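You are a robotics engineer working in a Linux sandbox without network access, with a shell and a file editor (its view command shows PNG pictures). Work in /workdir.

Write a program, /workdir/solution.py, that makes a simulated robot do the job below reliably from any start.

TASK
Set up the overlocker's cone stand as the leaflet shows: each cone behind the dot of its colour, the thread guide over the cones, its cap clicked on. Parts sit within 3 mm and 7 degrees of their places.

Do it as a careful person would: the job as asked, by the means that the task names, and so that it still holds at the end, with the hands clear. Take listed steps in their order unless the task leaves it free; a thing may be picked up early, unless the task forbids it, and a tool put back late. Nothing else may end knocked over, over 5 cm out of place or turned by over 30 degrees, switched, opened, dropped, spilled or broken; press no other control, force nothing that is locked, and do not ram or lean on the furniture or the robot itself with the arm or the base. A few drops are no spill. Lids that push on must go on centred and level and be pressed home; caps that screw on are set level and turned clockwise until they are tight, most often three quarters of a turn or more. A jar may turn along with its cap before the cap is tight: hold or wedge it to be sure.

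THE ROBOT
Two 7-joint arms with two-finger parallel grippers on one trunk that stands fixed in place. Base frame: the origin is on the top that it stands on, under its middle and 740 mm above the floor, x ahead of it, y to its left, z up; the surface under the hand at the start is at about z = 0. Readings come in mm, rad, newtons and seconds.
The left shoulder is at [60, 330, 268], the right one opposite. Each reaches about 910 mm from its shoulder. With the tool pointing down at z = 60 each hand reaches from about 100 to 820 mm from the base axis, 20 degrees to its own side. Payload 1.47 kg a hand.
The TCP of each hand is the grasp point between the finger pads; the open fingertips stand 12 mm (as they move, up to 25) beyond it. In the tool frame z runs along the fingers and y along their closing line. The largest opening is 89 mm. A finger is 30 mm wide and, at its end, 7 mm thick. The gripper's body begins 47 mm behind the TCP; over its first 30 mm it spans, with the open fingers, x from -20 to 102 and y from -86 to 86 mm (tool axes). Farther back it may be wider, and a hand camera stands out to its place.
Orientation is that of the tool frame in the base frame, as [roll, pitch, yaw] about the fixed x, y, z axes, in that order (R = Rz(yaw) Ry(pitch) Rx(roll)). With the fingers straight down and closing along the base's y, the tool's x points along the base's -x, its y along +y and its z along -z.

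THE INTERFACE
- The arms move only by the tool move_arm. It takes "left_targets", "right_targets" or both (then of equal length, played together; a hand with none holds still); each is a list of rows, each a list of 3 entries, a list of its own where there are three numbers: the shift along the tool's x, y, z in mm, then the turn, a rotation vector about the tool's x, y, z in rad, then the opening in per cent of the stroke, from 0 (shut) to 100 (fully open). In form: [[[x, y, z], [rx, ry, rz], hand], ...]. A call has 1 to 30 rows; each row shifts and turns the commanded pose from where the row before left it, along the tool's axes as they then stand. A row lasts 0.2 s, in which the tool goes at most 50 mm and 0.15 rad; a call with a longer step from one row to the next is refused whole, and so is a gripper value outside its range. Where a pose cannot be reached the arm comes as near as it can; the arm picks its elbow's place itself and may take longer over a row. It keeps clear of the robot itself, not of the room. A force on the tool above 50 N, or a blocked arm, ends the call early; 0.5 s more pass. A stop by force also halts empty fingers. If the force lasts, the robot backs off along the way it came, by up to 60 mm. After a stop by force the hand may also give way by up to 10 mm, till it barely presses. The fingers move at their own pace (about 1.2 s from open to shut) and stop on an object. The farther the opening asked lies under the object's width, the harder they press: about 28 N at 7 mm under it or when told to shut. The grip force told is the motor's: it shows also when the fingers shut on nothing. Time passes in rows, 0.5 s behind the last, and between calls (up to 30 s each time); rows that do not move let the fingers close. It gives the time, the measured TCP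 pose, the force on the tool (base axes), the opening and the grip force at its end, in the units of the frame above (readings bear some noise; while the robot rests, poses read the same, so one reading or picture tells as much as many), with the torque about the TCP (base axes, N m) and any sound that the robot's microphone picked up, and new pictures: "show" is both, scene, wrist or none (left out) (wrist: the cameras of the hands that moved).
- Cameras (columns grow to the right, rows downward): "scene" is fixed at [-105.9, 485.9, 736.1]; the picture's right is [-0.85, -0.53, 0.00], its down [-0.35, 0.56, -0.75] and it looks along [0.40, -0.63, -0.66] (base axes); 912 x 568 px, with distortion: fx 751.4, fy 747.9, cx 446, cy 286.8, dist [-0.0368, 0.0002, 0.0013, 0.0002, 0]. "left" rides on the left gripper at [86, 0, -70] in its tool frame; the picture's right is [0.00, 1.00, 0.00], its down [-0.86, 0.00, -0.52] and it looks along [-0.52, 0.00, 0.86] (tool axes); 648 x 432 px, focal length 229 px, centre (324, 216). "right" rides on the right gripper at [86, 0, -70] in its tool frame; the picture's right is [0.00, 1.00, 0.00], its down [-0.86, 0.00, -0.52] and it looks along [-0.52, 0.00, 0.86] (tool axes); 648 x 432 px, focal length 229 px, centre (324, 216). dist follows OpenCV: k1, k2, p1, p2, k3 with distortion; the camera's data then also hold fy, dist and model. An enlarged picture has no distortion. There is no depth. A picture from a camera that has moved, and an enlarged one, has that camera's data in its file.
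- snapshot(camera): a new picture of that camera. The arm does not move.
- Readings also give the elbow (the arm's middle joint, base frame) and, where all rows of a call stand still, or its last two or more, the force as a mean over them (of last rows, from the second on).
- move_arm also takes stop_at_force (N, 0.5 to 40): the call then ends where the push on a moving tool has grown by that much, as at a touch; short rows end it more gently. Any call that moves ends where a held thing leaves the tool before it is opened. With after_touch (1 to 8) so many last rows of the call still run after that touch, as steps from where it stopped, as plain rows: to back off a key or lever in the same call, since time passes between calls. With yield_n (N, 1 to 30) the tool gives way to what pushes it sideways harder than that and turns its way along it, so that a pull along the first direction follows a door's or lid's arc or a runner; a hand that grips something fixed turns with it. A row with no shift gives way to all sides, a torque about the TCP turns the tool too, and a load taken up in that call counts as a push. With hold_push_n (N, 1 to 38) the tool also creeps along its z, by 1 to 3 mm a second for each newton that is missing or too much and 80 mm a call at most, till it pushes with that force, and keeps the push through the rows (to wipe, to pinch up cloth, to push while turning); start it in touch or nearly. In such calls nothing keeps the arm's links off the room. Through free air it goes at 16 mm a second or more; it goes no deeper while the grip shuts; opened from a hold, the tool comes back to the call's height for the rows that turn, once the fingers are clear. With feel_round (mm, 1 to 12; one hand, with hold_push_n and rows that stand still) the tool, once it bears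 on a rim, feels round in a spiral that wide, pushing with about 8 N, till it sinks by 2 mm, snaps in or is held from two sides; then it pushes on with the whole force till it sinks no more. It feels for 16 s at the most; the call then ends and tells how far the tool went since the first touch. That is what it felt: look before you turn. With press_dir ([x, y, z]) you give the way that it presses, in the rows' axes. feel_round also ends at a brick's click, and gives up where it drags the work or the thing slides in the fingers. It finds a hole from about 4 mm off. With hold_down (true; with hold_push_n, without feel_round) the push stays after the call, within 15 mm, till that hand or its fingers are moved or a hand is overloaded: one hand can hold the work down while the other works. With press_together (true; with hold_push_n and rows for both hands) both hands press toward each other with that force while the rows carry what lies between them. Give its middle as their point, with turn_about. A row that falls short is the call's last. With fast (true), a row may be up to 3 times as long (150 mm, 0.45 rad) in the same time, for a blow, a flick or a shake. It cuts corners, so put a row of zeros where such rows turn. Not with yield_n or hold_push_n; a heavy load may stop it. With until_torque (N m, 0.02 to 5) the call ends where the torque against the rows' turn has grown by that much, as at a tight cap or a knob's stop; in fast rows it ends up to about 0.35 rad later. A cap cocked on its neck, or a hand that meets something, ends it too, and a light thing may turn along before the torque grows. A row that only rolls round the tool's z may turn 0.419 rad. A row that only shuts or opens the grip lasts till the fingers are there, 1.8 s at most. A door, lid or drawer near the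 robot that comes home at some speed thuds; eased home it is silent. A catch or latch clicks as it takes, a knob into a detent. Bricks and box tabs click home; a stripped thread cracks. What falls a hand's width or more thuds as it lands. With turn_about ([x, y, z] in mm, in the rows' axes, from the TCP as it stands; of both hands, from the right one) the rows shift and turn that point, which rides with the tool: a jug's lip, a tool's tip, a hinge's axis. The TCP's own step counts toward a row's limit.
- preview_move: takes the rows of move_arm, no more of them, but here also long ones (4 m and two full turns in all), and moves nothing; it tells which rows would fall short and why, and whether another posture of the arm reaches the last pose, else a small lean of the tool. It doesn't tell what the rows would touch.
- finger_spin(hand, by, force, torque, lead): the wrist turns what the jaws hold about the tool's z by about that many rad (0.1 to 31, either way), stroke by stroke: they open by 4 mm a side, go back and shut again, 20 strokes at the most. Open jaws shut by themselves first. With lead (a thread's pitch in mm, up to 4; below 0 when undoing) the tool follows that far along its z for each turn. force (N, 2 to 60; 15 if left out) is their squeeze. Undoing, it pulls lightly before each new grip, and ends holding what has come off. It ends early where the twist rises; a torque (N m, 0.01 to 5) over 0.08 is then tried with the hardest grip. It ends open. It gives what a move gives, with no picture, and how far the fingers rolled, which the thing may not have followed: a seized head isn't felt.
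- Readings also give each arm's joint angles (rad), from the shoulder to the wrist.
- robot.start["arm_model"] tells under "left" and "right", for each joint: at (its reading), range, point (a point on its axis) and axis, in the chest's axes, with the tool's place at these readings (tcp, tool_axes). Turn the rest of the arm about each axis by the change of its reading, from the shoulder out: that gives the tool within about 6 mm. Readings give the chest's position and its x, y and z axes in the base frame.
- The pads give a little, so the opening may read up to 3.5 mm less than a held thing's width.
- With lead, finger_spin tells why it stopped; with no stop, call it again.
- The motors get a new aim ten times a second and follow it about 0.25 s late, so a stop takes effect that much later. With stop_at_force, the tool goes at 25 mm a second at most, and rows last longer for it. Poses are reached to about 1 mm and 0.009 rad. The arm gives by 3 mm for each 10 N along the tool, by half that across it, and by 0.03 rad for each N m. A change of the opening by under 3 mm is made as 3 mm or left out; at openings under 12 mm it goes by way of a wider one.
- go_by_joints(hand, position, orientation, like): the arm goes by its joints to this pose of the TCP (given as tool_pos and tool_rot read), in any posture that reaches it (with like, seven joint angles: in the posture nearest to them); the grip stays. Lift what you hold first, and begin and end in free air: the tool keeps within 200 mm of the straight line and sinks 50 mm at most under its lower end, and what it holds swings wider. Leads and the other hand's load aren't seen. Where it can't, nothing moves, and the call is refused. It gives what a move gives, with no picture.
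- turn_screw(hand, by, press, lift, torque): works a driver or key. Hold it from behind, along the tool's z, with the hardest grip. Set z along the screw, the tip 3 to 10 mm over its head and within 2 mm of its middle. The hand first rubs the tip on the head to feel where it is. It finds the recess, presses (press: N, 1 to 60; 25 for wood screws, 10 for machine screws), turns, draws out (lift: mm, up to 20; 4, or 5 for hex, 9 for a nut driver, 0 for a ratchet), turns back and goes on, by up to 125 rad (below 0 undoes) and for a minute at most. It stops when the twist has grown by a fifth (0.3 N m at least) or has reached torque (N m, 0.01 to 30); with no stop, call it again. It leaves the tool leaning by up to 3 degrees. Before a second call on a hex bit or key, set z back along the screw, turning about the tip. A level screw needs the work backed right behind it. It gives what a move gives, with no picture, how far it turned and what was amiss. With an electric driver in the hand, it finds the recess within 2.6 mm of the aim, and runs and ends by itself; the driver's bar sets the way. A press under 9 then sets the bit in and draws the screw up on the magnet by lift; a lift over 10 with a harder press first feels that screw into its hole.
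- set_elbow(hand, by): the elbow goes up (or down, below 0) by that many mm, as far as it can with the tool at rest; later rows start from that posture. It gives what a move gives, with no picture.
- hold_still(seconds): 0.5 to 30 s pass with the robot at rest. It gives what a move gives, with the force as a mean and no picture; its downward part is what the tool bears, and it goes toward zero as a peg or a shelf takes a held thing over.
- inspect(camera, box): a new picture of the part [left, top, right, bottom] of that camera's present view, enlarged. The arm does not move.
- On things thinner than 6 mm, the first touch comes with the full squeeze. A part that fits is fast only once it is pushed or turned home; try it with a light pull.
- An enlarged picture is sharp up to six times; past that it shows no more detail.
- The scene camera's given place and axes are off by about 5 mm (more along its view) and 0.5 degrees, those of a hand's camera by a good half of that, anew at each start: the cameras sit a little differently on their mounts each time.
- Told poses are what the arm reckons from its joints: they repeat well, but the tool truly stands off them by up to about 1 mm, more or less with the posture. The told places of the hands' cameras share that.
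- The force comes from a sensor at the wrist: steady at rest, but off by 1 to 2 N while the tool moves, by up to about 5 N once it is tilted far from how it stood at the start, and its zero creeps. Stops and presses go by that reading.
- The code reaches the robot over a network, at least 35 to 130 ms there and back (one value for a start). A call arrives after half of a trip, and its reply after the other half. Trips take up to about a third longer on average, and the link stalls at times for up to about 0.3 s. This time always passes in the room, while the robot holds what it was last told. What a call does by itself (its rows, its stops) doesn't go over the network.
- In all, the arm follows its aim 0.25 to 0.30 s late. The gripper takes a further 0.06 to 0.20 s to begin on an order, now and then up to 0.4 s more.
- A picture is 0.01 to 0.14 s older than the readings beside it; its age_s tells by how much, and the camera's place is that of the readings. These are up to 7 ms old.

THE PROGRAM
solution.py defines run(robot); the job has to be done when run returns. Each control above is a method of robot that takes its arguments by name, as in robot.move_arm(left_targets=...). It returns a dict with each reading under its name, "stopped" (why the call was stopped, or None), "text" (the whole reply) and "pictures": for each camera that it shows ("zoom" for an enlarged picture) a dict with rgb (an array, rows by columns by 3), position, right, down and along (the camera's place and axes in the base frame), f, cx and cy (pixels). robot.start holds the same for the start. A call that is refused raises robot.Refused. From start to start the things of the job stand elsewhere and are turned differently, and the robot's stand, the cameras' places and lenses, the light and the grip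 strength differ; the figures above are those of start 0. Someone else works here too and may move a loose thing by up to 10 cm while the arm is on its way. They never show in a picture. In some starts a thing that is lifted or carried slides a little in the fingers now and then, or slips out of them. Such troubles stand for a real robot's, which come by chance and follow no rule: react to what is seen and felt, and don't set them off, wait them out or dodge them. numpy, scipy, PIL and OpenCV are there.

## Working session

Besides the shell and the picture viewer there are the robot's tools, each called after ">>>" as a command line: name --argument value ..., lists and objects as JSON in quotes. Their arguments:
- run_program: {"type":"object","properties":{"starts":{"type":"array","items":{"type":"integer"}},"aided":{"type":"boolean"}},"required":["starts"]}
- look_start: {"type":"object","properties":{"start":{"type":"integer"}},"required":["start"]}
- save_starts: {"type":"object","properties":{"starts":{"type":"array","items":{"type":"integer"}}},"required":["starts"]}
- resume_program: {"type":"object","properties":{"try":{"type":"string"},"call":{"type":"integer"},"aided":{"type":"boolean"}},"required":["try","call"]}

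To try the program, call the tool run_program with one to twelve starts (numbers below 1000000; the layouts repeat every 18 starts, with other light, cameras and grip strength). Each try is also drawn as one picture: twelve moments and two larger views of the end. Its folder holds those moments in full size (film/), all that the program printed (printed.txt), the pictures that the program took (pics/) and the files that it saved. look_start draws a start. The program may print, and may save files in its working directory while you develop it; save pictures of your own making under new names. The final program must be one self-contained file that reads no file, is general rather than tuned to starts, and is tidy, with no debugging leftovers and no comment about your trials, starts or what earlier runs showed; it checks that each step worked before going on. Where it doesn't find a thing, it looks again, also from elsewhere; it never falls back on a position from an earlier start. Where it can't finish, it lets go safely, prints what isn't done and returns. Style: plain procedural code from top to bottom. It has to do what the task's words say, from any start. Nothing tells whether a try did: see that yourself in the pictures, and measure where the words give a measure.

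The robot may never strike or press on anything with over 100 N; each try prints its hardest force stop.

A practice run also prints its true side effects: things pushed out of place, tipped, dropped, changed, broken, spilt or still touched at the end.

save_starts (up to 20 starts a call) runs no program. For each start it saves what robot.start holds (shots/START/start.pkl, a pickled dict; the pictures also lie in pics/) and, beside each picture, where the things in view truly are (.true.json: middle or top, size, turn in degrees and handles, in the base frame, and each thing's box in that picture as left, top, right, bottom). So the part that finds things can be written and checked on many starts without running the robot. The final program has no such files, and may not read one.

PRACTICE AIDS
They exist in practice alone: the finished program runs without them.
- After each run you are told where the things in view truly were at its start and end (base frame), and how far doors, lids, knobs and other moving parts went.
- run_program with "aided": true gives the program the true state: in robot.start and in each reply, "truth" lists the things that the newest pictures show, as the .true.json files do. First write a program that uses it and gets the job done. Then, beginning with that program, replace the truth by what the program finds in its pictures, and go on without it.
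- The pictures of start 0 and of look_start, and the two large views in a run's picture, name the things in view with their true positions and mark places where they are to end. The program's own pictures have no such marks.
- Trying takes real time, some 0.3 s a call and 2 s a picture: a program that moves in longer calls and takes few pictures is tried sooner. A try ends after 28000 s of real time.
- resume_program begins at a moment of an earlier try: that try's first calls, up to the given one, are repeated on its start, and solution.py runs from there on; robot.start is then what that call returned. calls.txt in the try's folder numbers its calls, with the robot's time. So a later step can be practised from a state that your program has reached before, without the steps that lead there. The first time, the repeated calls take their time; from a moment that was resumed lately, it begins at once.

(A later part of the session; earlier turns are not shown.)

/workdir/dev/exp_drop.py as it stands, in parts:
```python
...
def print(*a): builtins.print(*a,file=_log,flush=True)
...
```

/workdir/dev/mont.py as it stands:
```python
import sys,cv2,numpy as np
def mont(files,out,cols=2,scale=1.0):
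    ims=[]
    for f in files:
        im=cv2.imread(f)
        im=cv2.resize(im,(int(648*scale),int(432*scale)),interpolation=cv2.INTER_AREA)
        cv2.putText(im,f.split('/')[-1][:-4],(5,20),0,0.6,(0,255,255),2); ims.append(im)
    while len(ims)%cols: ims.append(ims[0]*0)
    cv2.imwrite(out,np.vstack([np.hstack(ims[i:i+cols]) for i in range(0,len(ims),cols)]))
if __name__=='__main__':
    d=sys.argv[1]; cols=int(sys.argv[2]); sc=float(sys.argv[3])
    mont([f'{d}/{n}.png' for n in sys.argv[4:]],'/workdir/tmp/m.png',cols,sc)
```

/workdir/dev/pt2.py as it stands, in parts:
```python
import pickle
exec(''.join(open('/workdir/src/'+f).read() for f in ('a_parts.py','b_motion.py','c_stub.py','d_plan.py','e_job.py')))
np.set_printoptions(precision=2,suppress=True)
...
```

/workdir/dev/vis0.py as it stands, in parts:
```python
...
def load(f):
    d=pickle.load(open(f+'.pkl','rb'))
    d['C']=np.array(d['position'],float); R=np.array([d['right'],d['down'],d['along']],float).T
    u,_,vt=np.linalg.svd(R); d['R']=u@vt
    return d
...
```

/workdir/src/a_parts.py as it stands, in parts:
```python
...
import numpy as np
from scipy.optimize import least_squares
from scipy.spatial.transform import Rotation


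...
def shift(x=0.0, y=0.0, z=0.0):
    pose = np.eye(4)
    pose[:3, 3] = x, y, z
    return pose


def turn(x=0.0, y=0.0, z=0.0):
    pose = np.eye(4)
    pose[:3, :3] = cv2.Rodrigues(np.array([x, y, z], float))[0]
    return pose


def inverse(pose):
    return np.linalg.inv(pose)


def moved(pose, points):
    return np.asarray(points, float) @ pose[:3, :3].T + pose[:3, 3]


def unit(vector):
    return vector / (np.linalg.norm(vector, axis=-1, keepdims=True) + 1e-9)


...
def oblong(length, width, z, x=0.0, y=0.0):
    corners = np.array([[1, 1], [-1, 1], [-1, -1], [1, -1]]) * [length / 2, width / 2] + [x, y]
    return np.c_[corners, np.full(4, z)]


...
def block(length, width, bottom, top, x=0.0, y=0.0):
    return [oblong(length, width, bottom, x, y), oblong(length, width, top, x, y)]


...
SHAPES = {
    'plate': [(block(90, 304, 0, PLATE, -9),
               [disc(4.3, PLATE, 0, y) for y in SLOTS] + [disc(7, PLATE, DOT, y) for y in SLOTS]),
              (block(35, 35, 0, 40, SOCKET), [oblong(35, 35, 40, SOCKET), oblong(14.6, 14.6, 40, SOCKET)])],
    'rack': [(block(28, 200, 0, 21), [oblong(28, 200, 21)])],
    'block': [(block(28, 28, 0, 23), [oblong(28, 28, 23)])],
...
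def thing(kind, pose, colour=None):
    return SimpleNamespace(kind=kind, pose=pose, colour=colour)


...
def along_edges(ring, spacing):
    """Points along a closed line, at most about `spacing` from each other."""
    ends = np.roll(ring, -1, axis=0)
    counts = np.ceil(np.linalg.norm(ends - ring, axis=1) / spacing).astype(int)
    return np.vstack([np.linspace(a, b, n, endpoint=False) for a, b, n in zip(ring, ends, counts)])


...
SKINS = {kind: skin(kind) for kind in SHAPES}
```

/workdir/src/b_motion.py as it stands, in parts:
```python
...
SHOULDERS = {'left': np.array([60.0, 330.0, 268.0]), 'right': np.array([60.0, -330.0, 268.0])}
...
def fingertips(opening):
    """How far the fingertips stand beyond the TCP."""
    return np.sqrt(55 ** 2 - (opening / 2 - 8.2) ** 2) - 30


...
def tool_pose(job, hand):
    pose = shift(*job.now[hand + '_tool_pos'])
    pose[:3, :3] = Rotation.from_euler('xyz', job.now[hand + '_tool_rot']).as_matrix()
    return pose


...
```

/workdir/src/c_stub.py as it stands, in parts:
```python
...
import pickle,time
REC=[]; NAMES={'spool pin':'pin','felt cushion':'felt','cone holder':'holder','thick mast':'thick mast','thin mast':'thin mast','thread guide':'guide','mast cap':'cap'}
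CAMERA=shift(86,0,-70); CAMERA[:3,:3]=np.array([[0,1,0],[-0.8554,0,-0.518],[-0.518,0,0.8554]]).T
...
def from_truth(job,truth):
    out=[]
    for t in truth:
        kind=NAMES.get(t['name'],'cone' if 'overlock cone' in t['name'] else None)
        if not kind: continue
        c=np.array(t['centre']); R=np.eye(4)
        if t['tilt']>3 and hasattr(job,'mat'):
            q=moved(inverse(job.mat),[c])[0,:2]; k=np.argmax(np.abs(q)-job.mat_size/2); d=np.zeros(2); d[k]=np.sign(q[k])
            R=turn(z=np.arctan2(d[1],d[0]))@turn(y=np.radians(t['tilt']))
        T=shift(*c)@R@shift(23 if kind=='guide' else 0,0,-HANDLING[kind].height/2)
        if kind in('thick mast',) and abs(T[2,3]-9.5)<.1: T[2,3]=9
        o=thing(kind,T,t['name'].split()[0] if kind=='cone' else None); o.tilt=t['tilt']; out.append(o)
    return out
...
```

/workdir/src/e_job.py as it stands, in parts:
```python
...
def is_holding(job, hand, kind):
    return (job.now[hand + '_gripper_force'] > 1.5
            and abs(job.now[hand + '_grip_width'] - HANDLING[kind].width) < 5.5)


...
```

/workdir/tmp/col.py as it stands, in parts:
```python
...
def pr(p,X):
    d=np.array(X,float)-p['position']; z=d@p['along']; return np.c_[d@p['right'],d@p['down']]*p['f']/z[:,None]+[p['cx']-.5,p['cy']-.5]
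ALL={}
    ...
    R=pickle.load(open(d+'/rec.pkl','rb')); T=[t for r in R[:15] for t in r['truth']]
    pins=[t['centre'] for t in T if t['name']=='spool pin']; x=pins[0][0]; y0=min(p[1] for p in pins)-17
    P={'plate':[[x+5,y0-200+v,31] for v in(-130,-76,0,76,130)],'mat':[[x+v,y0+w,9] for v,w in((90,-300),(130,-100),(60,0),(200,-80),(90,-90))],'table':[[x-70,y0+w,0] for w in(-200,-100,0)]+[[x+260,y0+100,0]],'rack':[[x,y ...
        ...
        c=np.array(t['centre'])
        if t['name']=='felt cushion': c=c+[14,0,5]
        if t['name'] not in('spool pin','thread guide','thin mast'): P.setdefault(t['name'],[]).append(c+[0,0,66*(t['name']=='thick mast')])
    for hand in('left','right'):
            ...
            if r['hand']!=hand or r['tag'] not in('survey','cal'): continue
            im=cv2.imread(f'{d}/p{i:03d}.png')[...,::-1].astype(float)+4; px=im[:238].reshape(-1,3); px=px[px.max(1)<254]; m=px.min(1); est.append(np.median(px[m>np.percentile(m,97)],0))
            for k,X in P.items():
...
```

View /workdir/tmp/m.png

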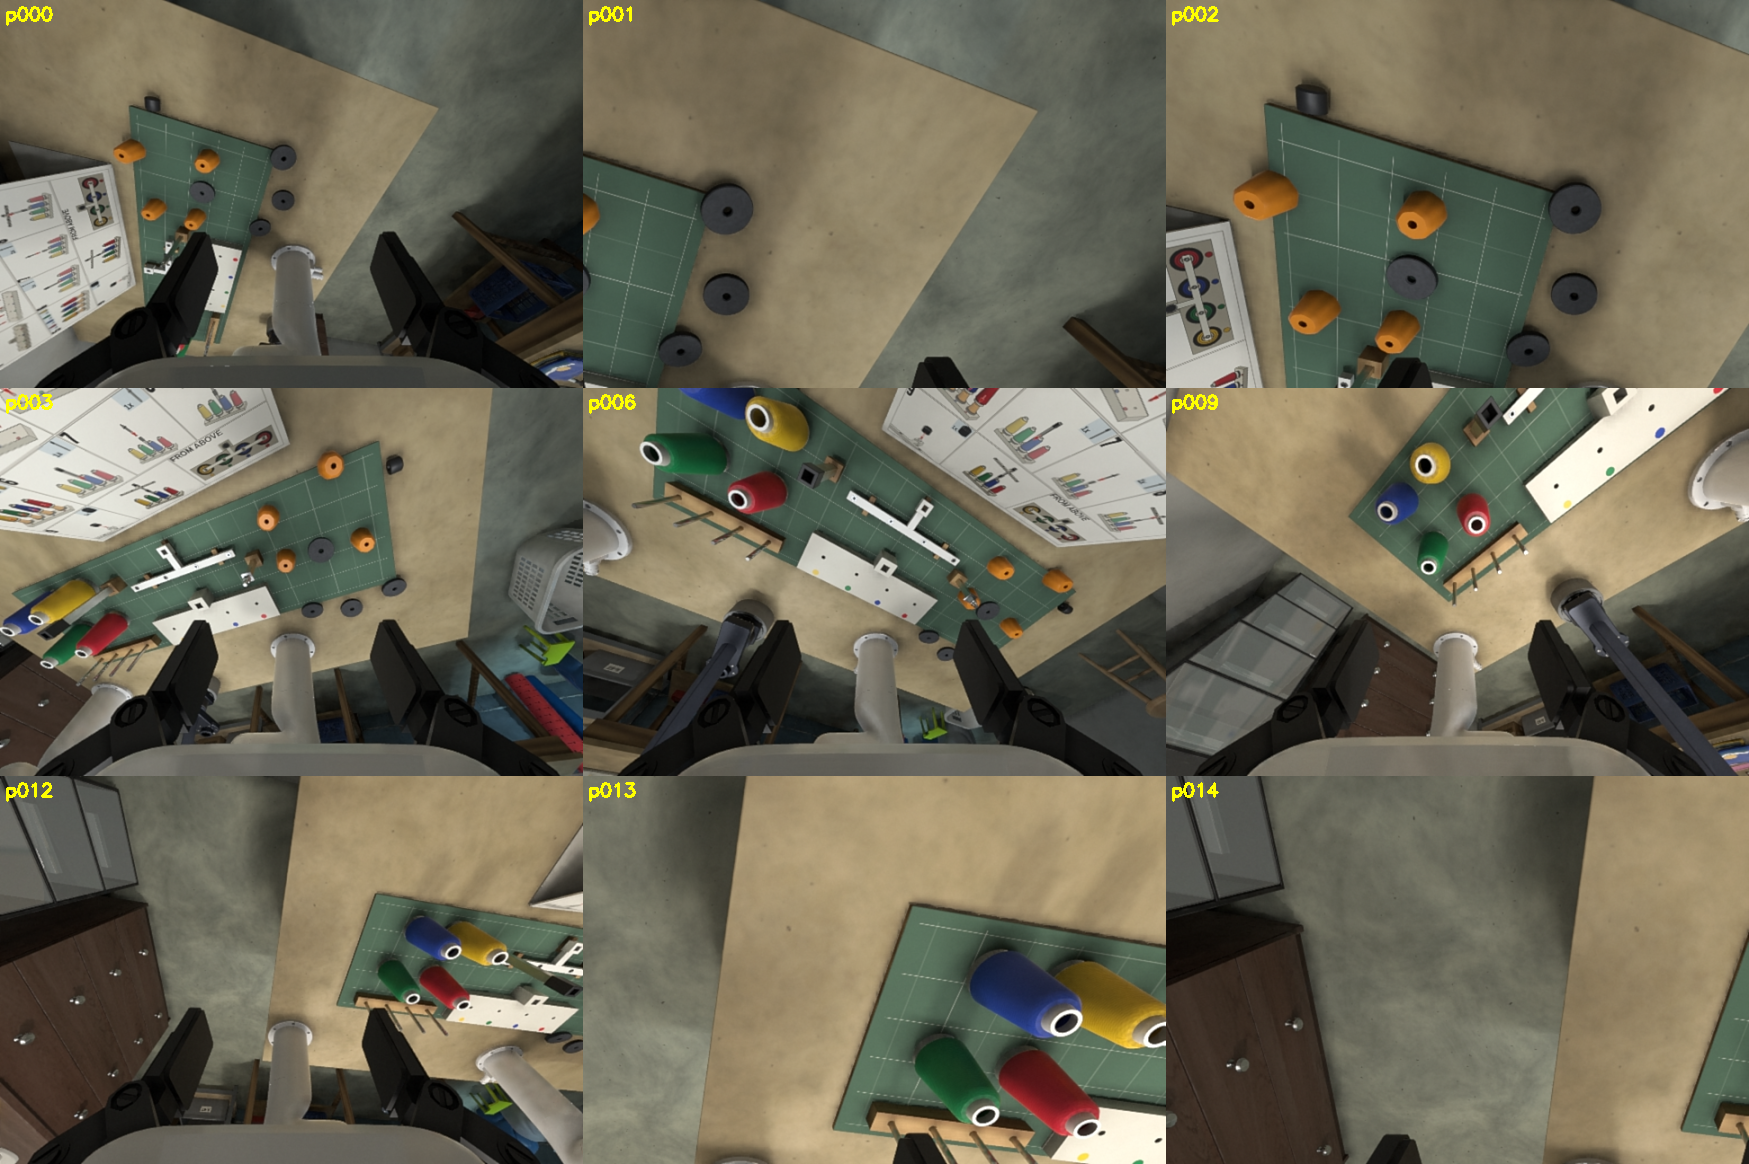

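```bash
cd /workdir && python3 dev/mont.py runs/018_start25 4 0.7 p030 p031 p032 p033 p050 p051 p052 p053 p078 p079 p080 p081 p100 p101 p102 p103 p128 p129 p130 p131
```

```text
(no output)
```

View /workdir/tmp/m.png

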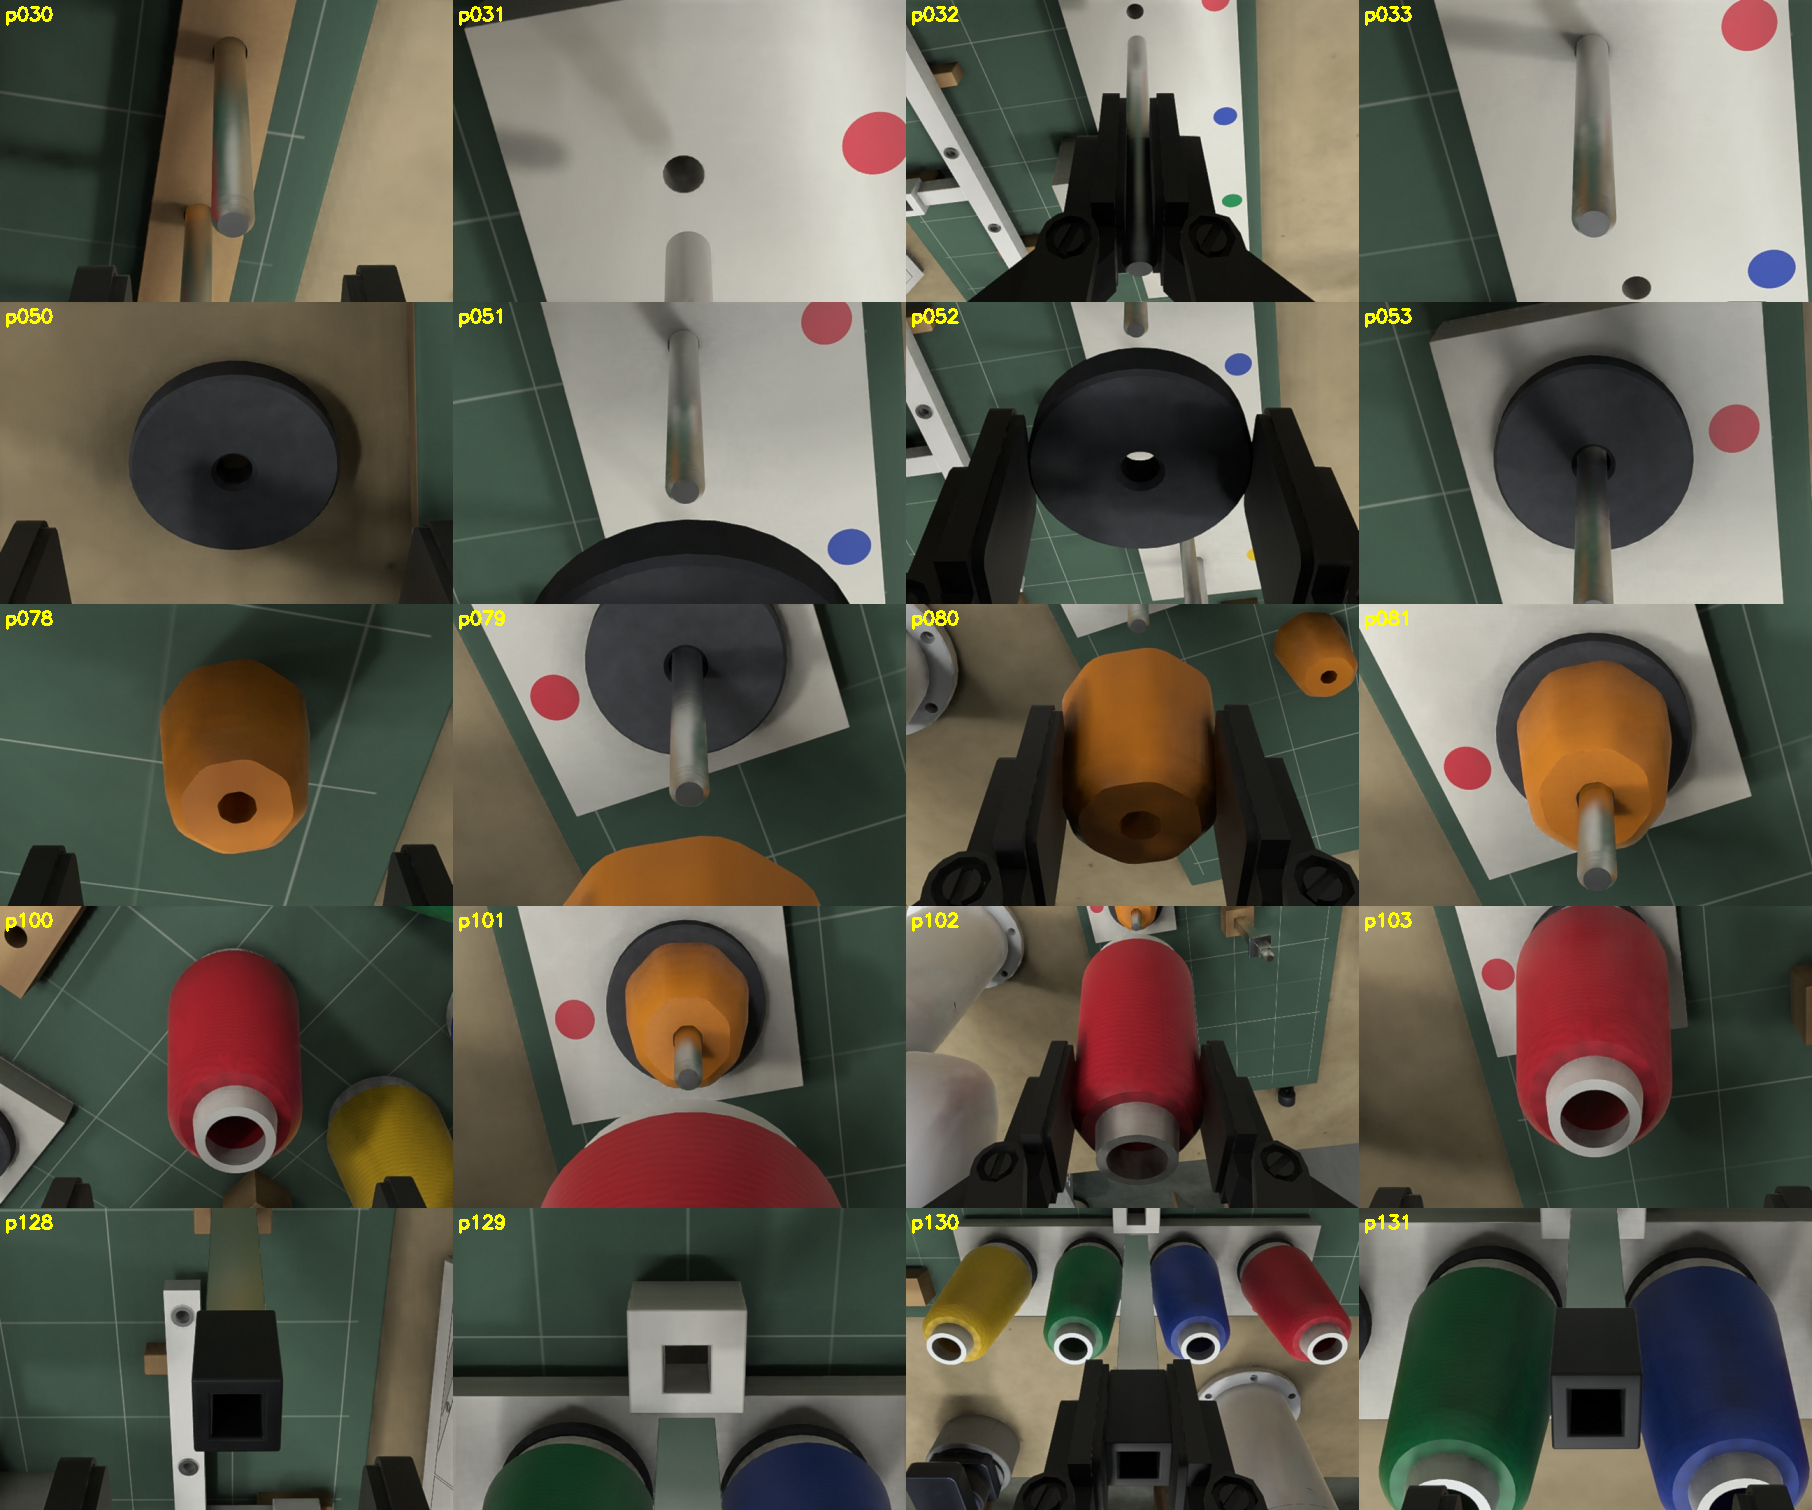

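```bash
cd /workdir && python3 -c "
import pickle,glob
for d in sorted(glob.glob('runs/01[48]*')+glob.glob('runs/020*')+glob.glob('runs/019*')):
    try: R=pickle.load(open(d+'/rec.pkl','rb'))
    except Exception as e: print(d,e); continue
    from collections import Counter
    print(d,len(R),[(i,r['tag'],r.get('kind')) for i,r in enumerate(R) if r.get('kind') in('thin mast','guide','cap','thick mast') or r['tag']=='drop'])
"; ls runs/011_start0 runs/012_start0 runs/011_start18 | head -100
```

```text
runs/014_start0 57 []
runs/014_start11 57 []
runs/014_start14 39 []
runs/014_start7 57 []
runs/018_start18 39 []
runs/018_start22 107 []
runs/018_start23 89 []
runs/018_start24 62 []
runs/018_start25 147 [(128, 'loose', 'thick mast'), (129, 'seat', 'thick mast'), (130, 'grip', 'thick mast'), (131, 'sits', 'thick mast')]
runs/018_start27 131 []
runs/018_start29 57 []
runs/018_start32 72 []
runs/019_start29 [Errno 2] No such file or directory: 'runs/019_start29/rec.pkl'
runs/020_start3 63 [(3, 'loose', 'thin mast'), (4, 'drop', 'thin mast'), (5, 'drop', 'thin mast'), (7, 'loose', 'thick mast'), (8, 'drop', 'thick mast'), (9, 'drop', 'thick mast'), (11, 'loose', 'guide'), (12, 'drop', 'guide'), (13, 'drop', 'guide'), (16, 'drop', 'pin'), (17, 'drop', 'pin'), (22, 'drop', 'cone'), (23, 'drop', 'cone'), (26, 'drop', 'pin'), (27, 'drop', 'pin'), (30, 'drop', 'felt'), (31, 'drop', 'felt'), (34, 'drop', 'holder'), (35, 'drop', 'holder'), (38, 'drop', 'cone'), (39, 'drop', 'cone'), (42, 'drop', 'pin'), (43, 'drop', 'pin'), (46, 'drop', 'holder'), (47, 'drop', 'holder')]
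runs/020_start38 61 [(3, 'loose', 'thin mast'), (4, 'drop', 'thin mast'), (5, 'drop', 'thin mast'), (7, 'loose', 'thick mast'), (8, 'drop', 'thick mast'), (9, 'drop', 'thick mast'), (11, 'loose', 'guide'), (12, 'drop', 'guide'), (13, 'drop', 'guide'), (16, 'drop', 'pin'), (17, 'drop', 'pin'), (20, 'drop', 'holder'), (21, 'drop', 'holder'), (24, 'drop', 'cone'), (25, 'drop', 'cone'), (28, 'drop', 'felt'), (29, 'drop', 'felt'), (32, 'drop', 'holder'), (33, 'drop', 'holder'), (36, 'drop', 'cone'), (37, 'drop', 'cone'), (40, 'drop', 'pin'), (41, 'drop', 'pin'), (44, 'drop', 'holder'), (45, 'drop', 'holder')]
runs/020_start44 59 [(3, 'loose', 'thin mast'), (4, 'drop', 'thin mast'), (5, 'drop', 'thin mast'), (7, 'loose', 'thick mast'), (8, 'drop', 'thick mast'), (9, 'drop', 'thick mast'), (11, 'loose', 'guide'), (12, 'drop', 'guide'), (13, 'drop', 'guide'), (16, 'drop', 'pin'), (17, 'drop', 'pin'), (20, 'drop', 'holder'), (21, 'drop', 'holder'), (26, 'drop', 'pin'), (27, 'drop', 'pin'), (30, 'drop', 'felt'), (31, 'drop', 'felt'), (34, 'drop', 'cone'), (35, 'drop', 'cone'), (38, 'drop', 'pin'), (39, 'drop', 'pin'), (42, 'drop', 'holder'), (43, 'drop', 'holder')]
runs/020_start47 65 [(3, 'loose', 'thin mast'), (4, 'drop', 'thin mast'), (5, 'drop', 'thin mast'), (7, 'loose', 'thick mast'), (8, 'drop', 'thick mast'), (9, 'drop', 'thick mast'), (11, 'loose', 'guide'), (12, 'drop', 'guide'), (13, 'drop', 'guide'), (16, 'drop', 'pin'), (17, 'drop', 'pin'), (20, 'drop', 'holder'), (21, 'drop', 'holder'), (24, 'drop', 'cone'), (25, 'drop', 'cone'), (28, 'drop', 'pin'), (29, 'drop', 'pin'), (32, 'drop', 'felt'), (33, 'drop', 'felt'), (36, 'drop', 'holder'), (37, 'drop', 'holder'), (40, 'drop', 'cone'), (41, 'drop', 'cone'), (44, 'drop', 'pin'), (45, 'drop', 'pin'), (48, 'drop', 'holder'),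 (49, 'drop', 'holder')]
runs/011_start0:
calls.txt
cap1.pkl
cap1.png
cap2.pkl
cap2.png
capdone.pkl
capdone.png
caph.pkl
caph.png
caphu.pkl
caphu.png
capover.pkl
capover.png
film
film.png
guide1.pkl
guide1.png
guide2.pkl
guide2.png
guidedone.pkl
guidedone.png
guideover.pkl
guideover.png
guideoverw.pkl
guideoverw.png
log.txt
pics
printed.txt
side.pkl
side.png
solution.py
thick0.pkl
thick0.png
thick1.pkl
thick1.png
thick2.pkl
thick2.png
thickdone.pkl
thickdone.png
thickover.pkl
thickover.png
thickoverw.pkl
thickoverw.png
thin1.pkl
thin1.png
thin2.pkl
thin2.png
thindone.pkl
thindone.png
thinover.pkl
thinover.png
thinoverw.pkl
thinoverw.png

runs/011_start18:
calls.txt
cap1.pkl
cap1.png
cap2.pkl
cap2.png
capdone.pkl
capdone.png
caph.pkl
caph.png
caphu.pkl
caphu.png
capover.pkl
capover.png
film
film.png
guide1.pkl
guide1.png
guide2.pkl
guide2.png
guidedone.pkl
guidedone.png
guideover.pkl
guideover.png
guideoverw.pkl
guideoverw.png
log.txt
pics
printed.txt
side.pkl
side.png
solution.py
thick0.pkl
thick0.png
thick1.pkl
thick1.png
thick2.pkl
thick2.png
thickdone.pkl
thickdone.png
thickover.pkl
thickover.png
thickoverw.pkl
thickoverw.png
thin1.pkl
```

```bash
cd /workdir && ls runs/012_start0 | tr '\n' ' '; python3 - <<'E'
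import sys; sys.path.insert(0,'dev')
from mont import mont
a='runs/011_start0/'; b='runs/020_start3/'
mont([b+'p003.png',b+'p011.png',a+'thin2.png',a+'thinover.png',a+'thindone.png',a+'guideover.png',a+'guideoverw.png',a+'guidedone.png',a+'cap2.png',a+'capover.png',a+'caph.png',a+'capdone.png',b+'p004.png',b+'p008.png',b+'p012.png',b+'p016.png',b+'p022.png',b+'p034.png',b+'p046.png',b+'p047.png'],'tmp/m.png',4,0.7)
E
```

```text
calls.txt capdone.pkl capdone.png capover.pkl capover.png capset.pkl capset.png film film.png log.txt pics printed.txt side.pkl side.png solution.py 
```

View /workdir/tmp/m.png

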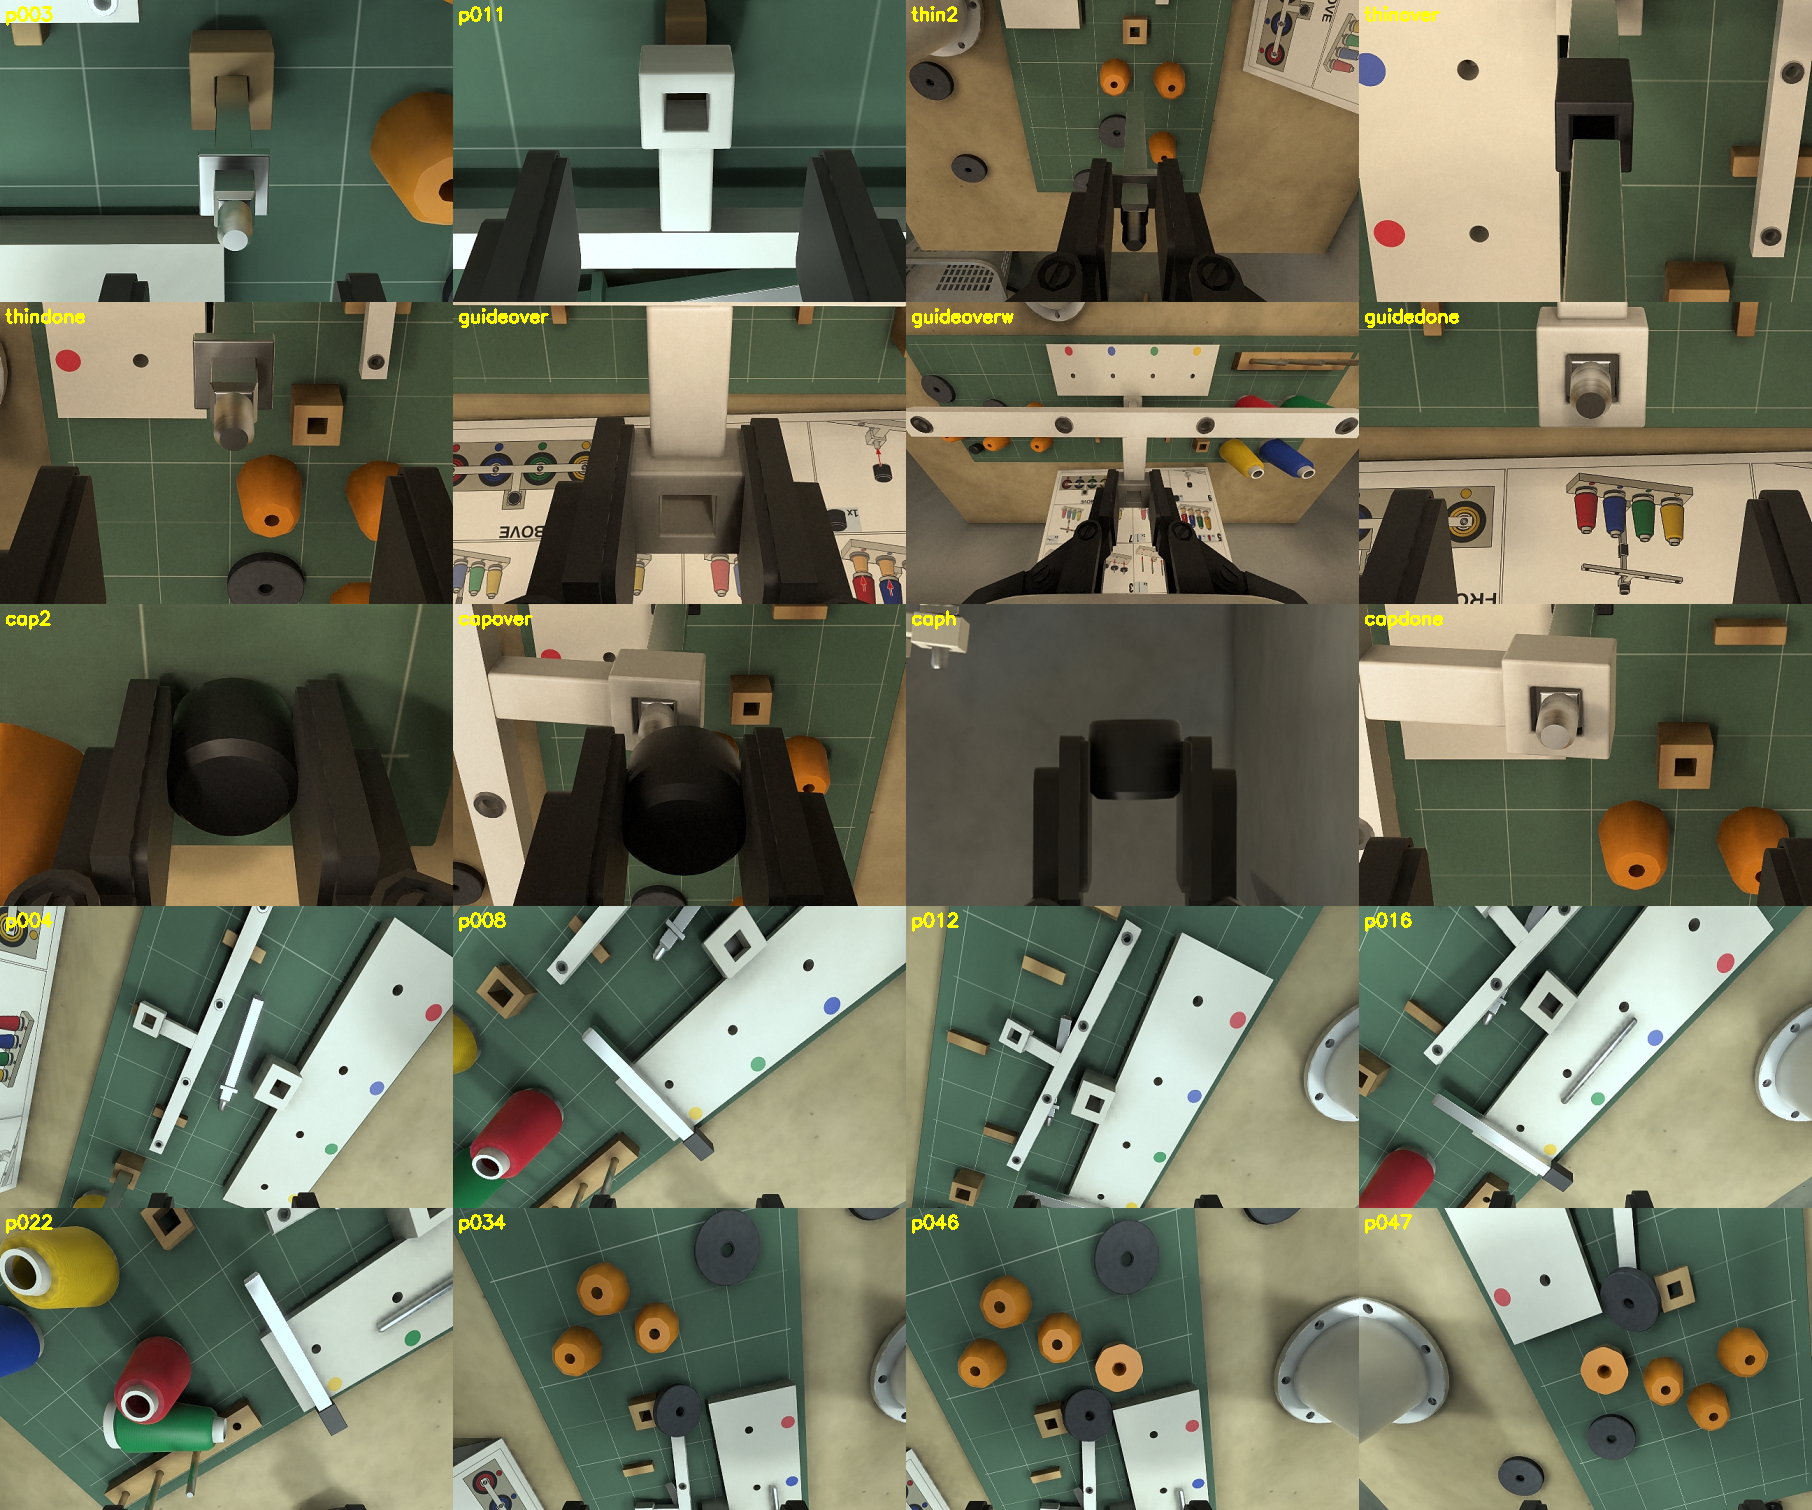

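```bash
cd /workdir && python3 - <<'E'
s=open('src/a_parts.py').read()
s=s.replace("from scipy.optimize import least_squares\n","from scipy.optimize import least_squares\nfrom scipy.spatial import ConvexHull\n")
open('src/a_parts.py','w').write(s)
E
cat > src/c1_fit.py <<'E'


# ---------------------------------------------------------------- fitting a shape to pictures

def faces(corners):
    """The planes that bound a convex body."""
    return np.unique(ConvexHull(corners).equations.round(4), axis=0)


BODIES = {kind: [faces(np.vstack([ring[::1 + len(ring) // 40] for ring in rings])) for rings, _ in shape]
          for kind, shape in SHAPES.items()}


def hand_bodies(opening):
    half, tip = opening / 2, fingertips(opening)
    finger = np.vstack([oblong(32, 17, tip + 1, 0, half + 8), oblong(38, 46, -30, 0, half + 22.5),
                        oblong(38, 46, -60, 0, half + 22.5)])
    return [faces(finger), faces(finger * [1, -1, 1]), faces(np.vstack(block(74, 130, -120, -46, -3)))]


def view_of(job, hand, reply):
    """A hand camera's picture, with where it was taken from and what of the hand is in its way."""
    picture = reply['pictures'].get('zoom') or reply['pictures'][hand]
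    camera = shift(*picture['position'])
    camera[:3, :3] = np.c_[picture['right'], picture['down'], picture['along']]
    tool = tool_pose(job, hand)
    return SimpleNamespace(hand=hand, camera=camera @ job.mounts[hand], f=picture['f'], rgb=picture['rgb'],
                           centre=np.array([picture['cx'], picture['cy']]) - 0.5, edges={}, tints=None,
                           blinds=[(tool, planes) for planes in hand_bodies(job.now[hand + '_grip_width'])])


def project(view, points):
    """The pixels where points show, and how many pixels make a millimetre there."""
    local = (points - view.camera[:3, 3]) @ view.camera[:3, :3]
    scale = view.f / np.maximum(local[..., 2:], 5)
    return local[..., :2] * scale + view.centre, scale[..., 0]


def sample(image, pixels):
    return cv2.remap(image, pixels.astype(np.float32), None, cv2.INTER_LINEAR)


def is_behind(eye, points, pose, planes):
    """Which of the points a convex body hides from the eye."""
    heights = moved(inverse(pose), np.vstack([eye, points])) @ planes[:, :3].T + planes[:, 3] + 0.25
    start, end = heights[0], heights[1:]
    crossing = start / (start - end + 1e-9)
    enters = np.where(start > 0, np.where(end > 0, 2, crossing), 0).max(axis=1)
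    leaves = np.where((start <= 0) & (end > 0), crossing, 1).min(axis=1)
    return enters < leaves


def in_sight(view, points, items):
    """Which of the points are in the picture and hidden neither by the hand nor by these things."""
    pixels, _ = project(view, points)
    seen = ((pixels > 3) & (pixels < np.array(view.rgb.shape[1::-1]) - 4)).all(axis=1)
    if not seen.any():
        return seen
    low, high = pixels[seen].min(axis=0), pixels[seen].max(axis=0)
    blinds = list(view.blinds)
    for item in items:
        covered, _ = project(view, moved(item.pose, SKINS[item.kind][::3]))
        if (covered.min(axis=0) < high).all() and (covered.max(axis=0) > low).all():
            blinds += [(item.pose, planes) for planes in BODIES[item.kind]]
    for pose, planes in blinds:
        seen[seen] = ~is_behind(view.camera[:3, 3], points[seen], pose, planes)
    return seen


def outline(view, item, others):
    """Points on the edges that a thing shows in a picture, and the pixel directions across these edges."""
    lines = []
    for rings, edges in SHAPES[item.kind]:
        corners = np.vstack(rings)
        pixels, _ = project(view, moved(item.pose, corners))
        lines += [corners[cv2.convexHull(pixels.astype(np.float32), returnPoints=False)[:, 0]]] + edges
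    lines = [moved(item.pose, along_edges(line, 2.5)) for line in lines]
    starts, ends = np.vstack(lines), np.vstack([np.roll(line, -1, axis=0) for line in lines])
    seen = in_sight(view, (starts + ends) / 2, [item] + others)
    along = unit(project(view, ends[seen])[0] - project(view, starts[seen])[0])
    return (starts + ends)[seen] / 2, along[:, ::-1] * [1, -1]


def edge_strength(view, blur, pixels, across):
    """How clearly, from 0 to 1, the picture changes in the direction `across` at each row of pixels."""
    blur = round(max(1.0, blur))
    if blur not in view.edges:
        red, green, blue = cv2.split(cv2.GaussianBlur(np.log(view.rgb + np.float32(12)), (0, 0), blur))
        tones = [(red + green + blue) / 3, 1.5 * (red - green), 1.5 * (blue - green)]
        slopes = [cv2.Sobel(tone, -1, 1, 0) + 1j * cv2.Sobel(tone, -1, 0, 1) for tone in tones]
        squares = sum(slope ** 2 for slope in slopes) * (0.3 * blur) ** 2
        view.edges[blur] = np.dstack([squares.real, squares.imag]).astype(np.float32)
    doubled = np.c_[across[:, 0] ** 2 - across[:, 1] ** 2, 2 * across[:, 0] * across[:, 1]]
    step = np.sqrt(np.maximum(0, np.einsum('ijk,ik->ij', sample(view.edges[blur], pixels), doubled)))
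    return step / (step + 0.1)


def match_edges(view, item, others, reach):
    """Pairs the thing's outline with the nearest edges of the picture, up to `reach` mm away.

    Gives the points, the normals of the planes through the eye that they should lie in, and the
    weights of these pairs; None where the thing is out of sight.
    """
    points, across = outline(view, item, others)
    if len(points) < 8:
        return None
    pixels, scale = project(view, points)
    steps = np.linspace(-1, 1, 25)
    probes = pixels[:, None] + across[:, None] * (np.maximum(reach * scale, 1.5)[:, None] * steps)[..., None]
    strength = edge_strength(view, np.median(scale) * reach / 7, probes, across)
    peaks = (strength >= np.roll(strength, 1, axis=1)) & (strength >= np.roll(strength, -1, axis=1))
    merit = (strength * peaks * np.exp(-steps ** 2))[:, 1:-1]
    found = probes[np.arange(len(points)), merit.argmax(axis=1) + 1]
    normals = np.c_[across, -np.sum(across * (found - view.centre), axis=1) / view.f] @ view.camera[:3, :3].T
    return SimpleNamespace(view=view, points=points, normals=normals, weights=merit.max(axis=1),
                           noise=np.maximum(reach / 4, 0.5 / scale))


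def misfit(match, motion):
    """The weighted gaps between matched edges once the thing has moved; wild ones count for little."""
    gaps = np.sum((moved(motion, match.points) - match.view.camera[:3, 3]) * match.normals, axis=1) / match.noise
    return match.weights * gaps / np.sqrt(1 + gaps ** 2 / 2) * np.sqrt(min(1, 60 / len(gaps)))


def change_in(frame, change):
    """The motion in the base frame for a shift and a turn in this frame's axes."""
    return frame @ shift(*change[:3]) @ turn(*change[3:]) @ inverse(frame)


def scan(views, item, others, frame, span):
    """Shifts the thing, by up to `span` along the frame's axes, to where its outline meets most edges."""
    step = max(1.2, max(span) / 12)
    grid = np.stack(np.meshgrid(*[step * np.arange(-(size // step), size // step + 1) for size in span]), axis=-1)
    shifts = grid.reshape(-1, 3) @ frame[:3, :3].T
    score = -0.03 * np.linalg.norm(shifts, axis=1) / max(span)
    for view in views:
        points, across = outline(view, item, others)
        if len(points) >= 8:
            few = slice(None, None, 1 + len(points) // 200)
            pixels, scale = project(view, points[few, None] + shifts)
            score += edge_strength(view, 0.5 * step * np.median(scale), pixels, across[few]).mean(axis=0)
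    item.pose = shift(*shifts[score.argmax()]) @ item.pose


def fit(views, item, others, frame, slack, span=None):
    """Moves the thing so that its outline lies on the pictures' edges. Returns how well it does, 0 to 1.

    `slack` tells how far off the thing's pose is likely to be, as shifts along and turns about the
    axes of `frame`; `span` asks for a wider search first.
    """
    guess = item.pose
    if span:
        scan(views, item, others, frame, span)
    frame = item.pose @ inverse(guess) @ frame
    start, slack, amounts = item.pose, np.array(slack, float), np.zeros(6)
    for reach in (4, 2.5, 2.5, 1.5, 1.0, 0.7):
        matches = [match for view in views for match in [match_edges(view, item, others, reach)] if match]
        if not matches:
            return 0.0
        undo = start @ inverse(item.pose)

        def residuals(amounts):
            motion = change_in(frame, amounts * slack) @ undo
            return np.concatenate([misfit(match, motion) for match in matches] + [amounts])

        amounts = least_squares(residuals, amounts, method='lm', max_nfev=40).x
        item.pose = change_in(frame, amounts * slack) @ start
    return np.concatenate([match.weights for match in matches]).mean()
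E
cat > dev/vis.py <<'E'
"""offline harness"""
import pickle,glob,os,sys,time,numpy as np,cv2
from types import SimpleNamespace as NS
np.set_printoptions(precision=2,suppress=True,linewidth=200)
for f in ['a_parts','b_motion']+sorted(os.path.basename(p)[:-3] for p in glob.glob('/workdir/src/c[0-9]_*.py')):
    exec(compile(open(f'/workdir/src/{f}.py').read(),f,'exec'),globals())
NAMES={'spool pin':'pin','felt cushion':'felt','cone holder':'holder','thick mast':'thick mast','thin mast':'thin mast','thread guide':'guide','mast cap':'cap'}
def new_job():
    return NS(mounts={h:np.eye(4) for h in SHOULDERS},things=[],built=[],held=None,now={},whites={})
def load(d,job=None,sel=None):
    job=job or new_job(); R=pickle.load(open(d+'/rec.pkl','rb')); V=[]
    for i,r in enumerate(R):
        if sel and not sel(i,r): V.append(None); continue
        h=r['hand']; T=r['tool']
        job.now={h+'_tool_pos':T[:3,3],h+'_tool_rot':Rotation.from_matrix(T[:3,:3]).as_euler('xyz'),h+'_grip_width':r['w']}
        v=view_of(job,h,{'pictures':{h:dict(r['pic'],rgb=cv2.imread(f'{d}/p{i:03d}.png')[...,::-1].copy())}}); v.r=r; v.i=i; v.tool=T; V.append(v)
    return job,V
def kind_of(t): return NAMES.get(t['name'],'cone' if 'overlock cone' in t['name'] else None)
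def layout(V):
    pins=[t['centre'] for v in V[:29] if v for t in v.r['truth'] if t['name']=='spool pin' and abs(t['centre'][2]-59)<1]
    x=pins[0][0]; y=[p[1] for p in pins]; y0=min((0,50,100,150,200,300),key=lambda d:sum(min(abs(v-d-17-52*k) for k in range(4)) for v in set(y))+0*d)
    return x,y0
def draw(view,items,others=[],img=None,col=(0,255,255),z=1):
    img=cv2.resize(view.rgb[...,::-1].copy(),None,fx=z,fy=z) if img is None else img
    for it in items:
        p,_=outline(view,it,[o for o in others if o is not it])
        for u in (project(view,p)[0]+.5)*z-.5: cv2.circle(img,tuple(int(round(x*16)) for x in u),12,col,-1,cv2.LINE_AA,4)
    return img
def sheet(ims,cols,scale=1,out='/workdir/tmp/m.png'):
    ims=[cv2.resize(im,(int(648*scale),int(432*scale)),interpolation=cv2.INTER_AREA) for im in ims]
    while len(ims)%cols: ims.append(ims[0]*0)
    cv2.imwrite(out,np.vstack([np.hstack(ims[i:i+cols]) for i in range(0,len(ims),cols)]))
def label(im,s): cv2.putText(im,s,(5,22),0,0.7,(255,0,255),2); return im
E
cat > tmp/t1.py <<'E'
import sys; sys.path.insert(0,'/workdir/dev')
from vis import *
job,V=load('runs/018_start25'); x,y0=layout(V); print(x,y0)
plate=thing('plate',shift(x+25,y0-200,9))
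ims=[]
for v in V[15:29]:
    p=thing('plate',plate.pose); t=time.time()
    s=fit([v],p,[],p.pose,(3,3,3,.01,.01,.01),(8,8,0))
    print(v.i,v.hand,round(s,2),(inverse(plate.pose)@p.pose)[:3,3],Rotation.from_matrix(p.pose[:3,:3]).as_rotvec()*1000,round(time.time()-t,2))
    im=draw(v,[p]); 
    g=np.stack(np.meshgrid(np.arange(0,648,6),np.arange(0,432,6)),-1).reshape(-1,2)
    P=moved(v.camera,np.c_[(g-v.centre)/v.f,np.ones(len(g))]*400)
    for u in g[~in_sight(v,P,[])]: cv2.circle(im,tuple(int(a) for a in u),1,(0,0,255),-1)
    ims.append(im)
sheet(ims[:4],2,1.3)
E
python3 tmp/t1.py
```

```text
232.0 0
15 left 0.58 [-0.86 -4.45 -0.28] [4.49 0.39 0.19] 0.11
16 left 0.56 [-0.38 -4.37 -1.  ] [3.17 3.02 1.  ] 0.1
17 left 0.61 [ 2.98 -0.08 -1.06] [-3.89 -1.7  -5.92] 0.1
18 left 0.56 [ 1.64  2.71 -0.21] [-1.77 -0.91 -5.46] 0.09
19 left 0.54 [-2.25  2.78 -2.21] [ 8.67  0.62 -4.04] 0.14
20 left 0.58 [-3.37 -3.03 -2.74] [ 0.92  2.14 -2.88] 0.09
21 left 0.51 [-3.31  0.84 -1.22] [ 7.39 -1.08  4.2 ] 0.09
22 right 0.58 [-0.67 -0.16 -0.07] [ 0.07 -0.49  1.67] 0.1
23 right 0.6 [-0.76  0.48 -0.12] [-3.83 -0.86  3.29] 0.1
24 right 0.54 [ 0.27 -1.95  0.12] [4.01 0.51 5.  ] 0.11
25 right 0.65 [ 0.82 -1.1   0.48] [2.36 1.41 3.85] 0.08
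26 right 0.59 [ 2.53 -0.44 -1.05] [1.79 0.39 6.39] 0.09
27 right 0.6 [ 0.68  1.9  -0.76] [-2.91  2.13  2.25] 0.1
28 right 0.56 [ 2.49 -0.48 -2.15] [-0.29  0.88  4.76] 0.09
```

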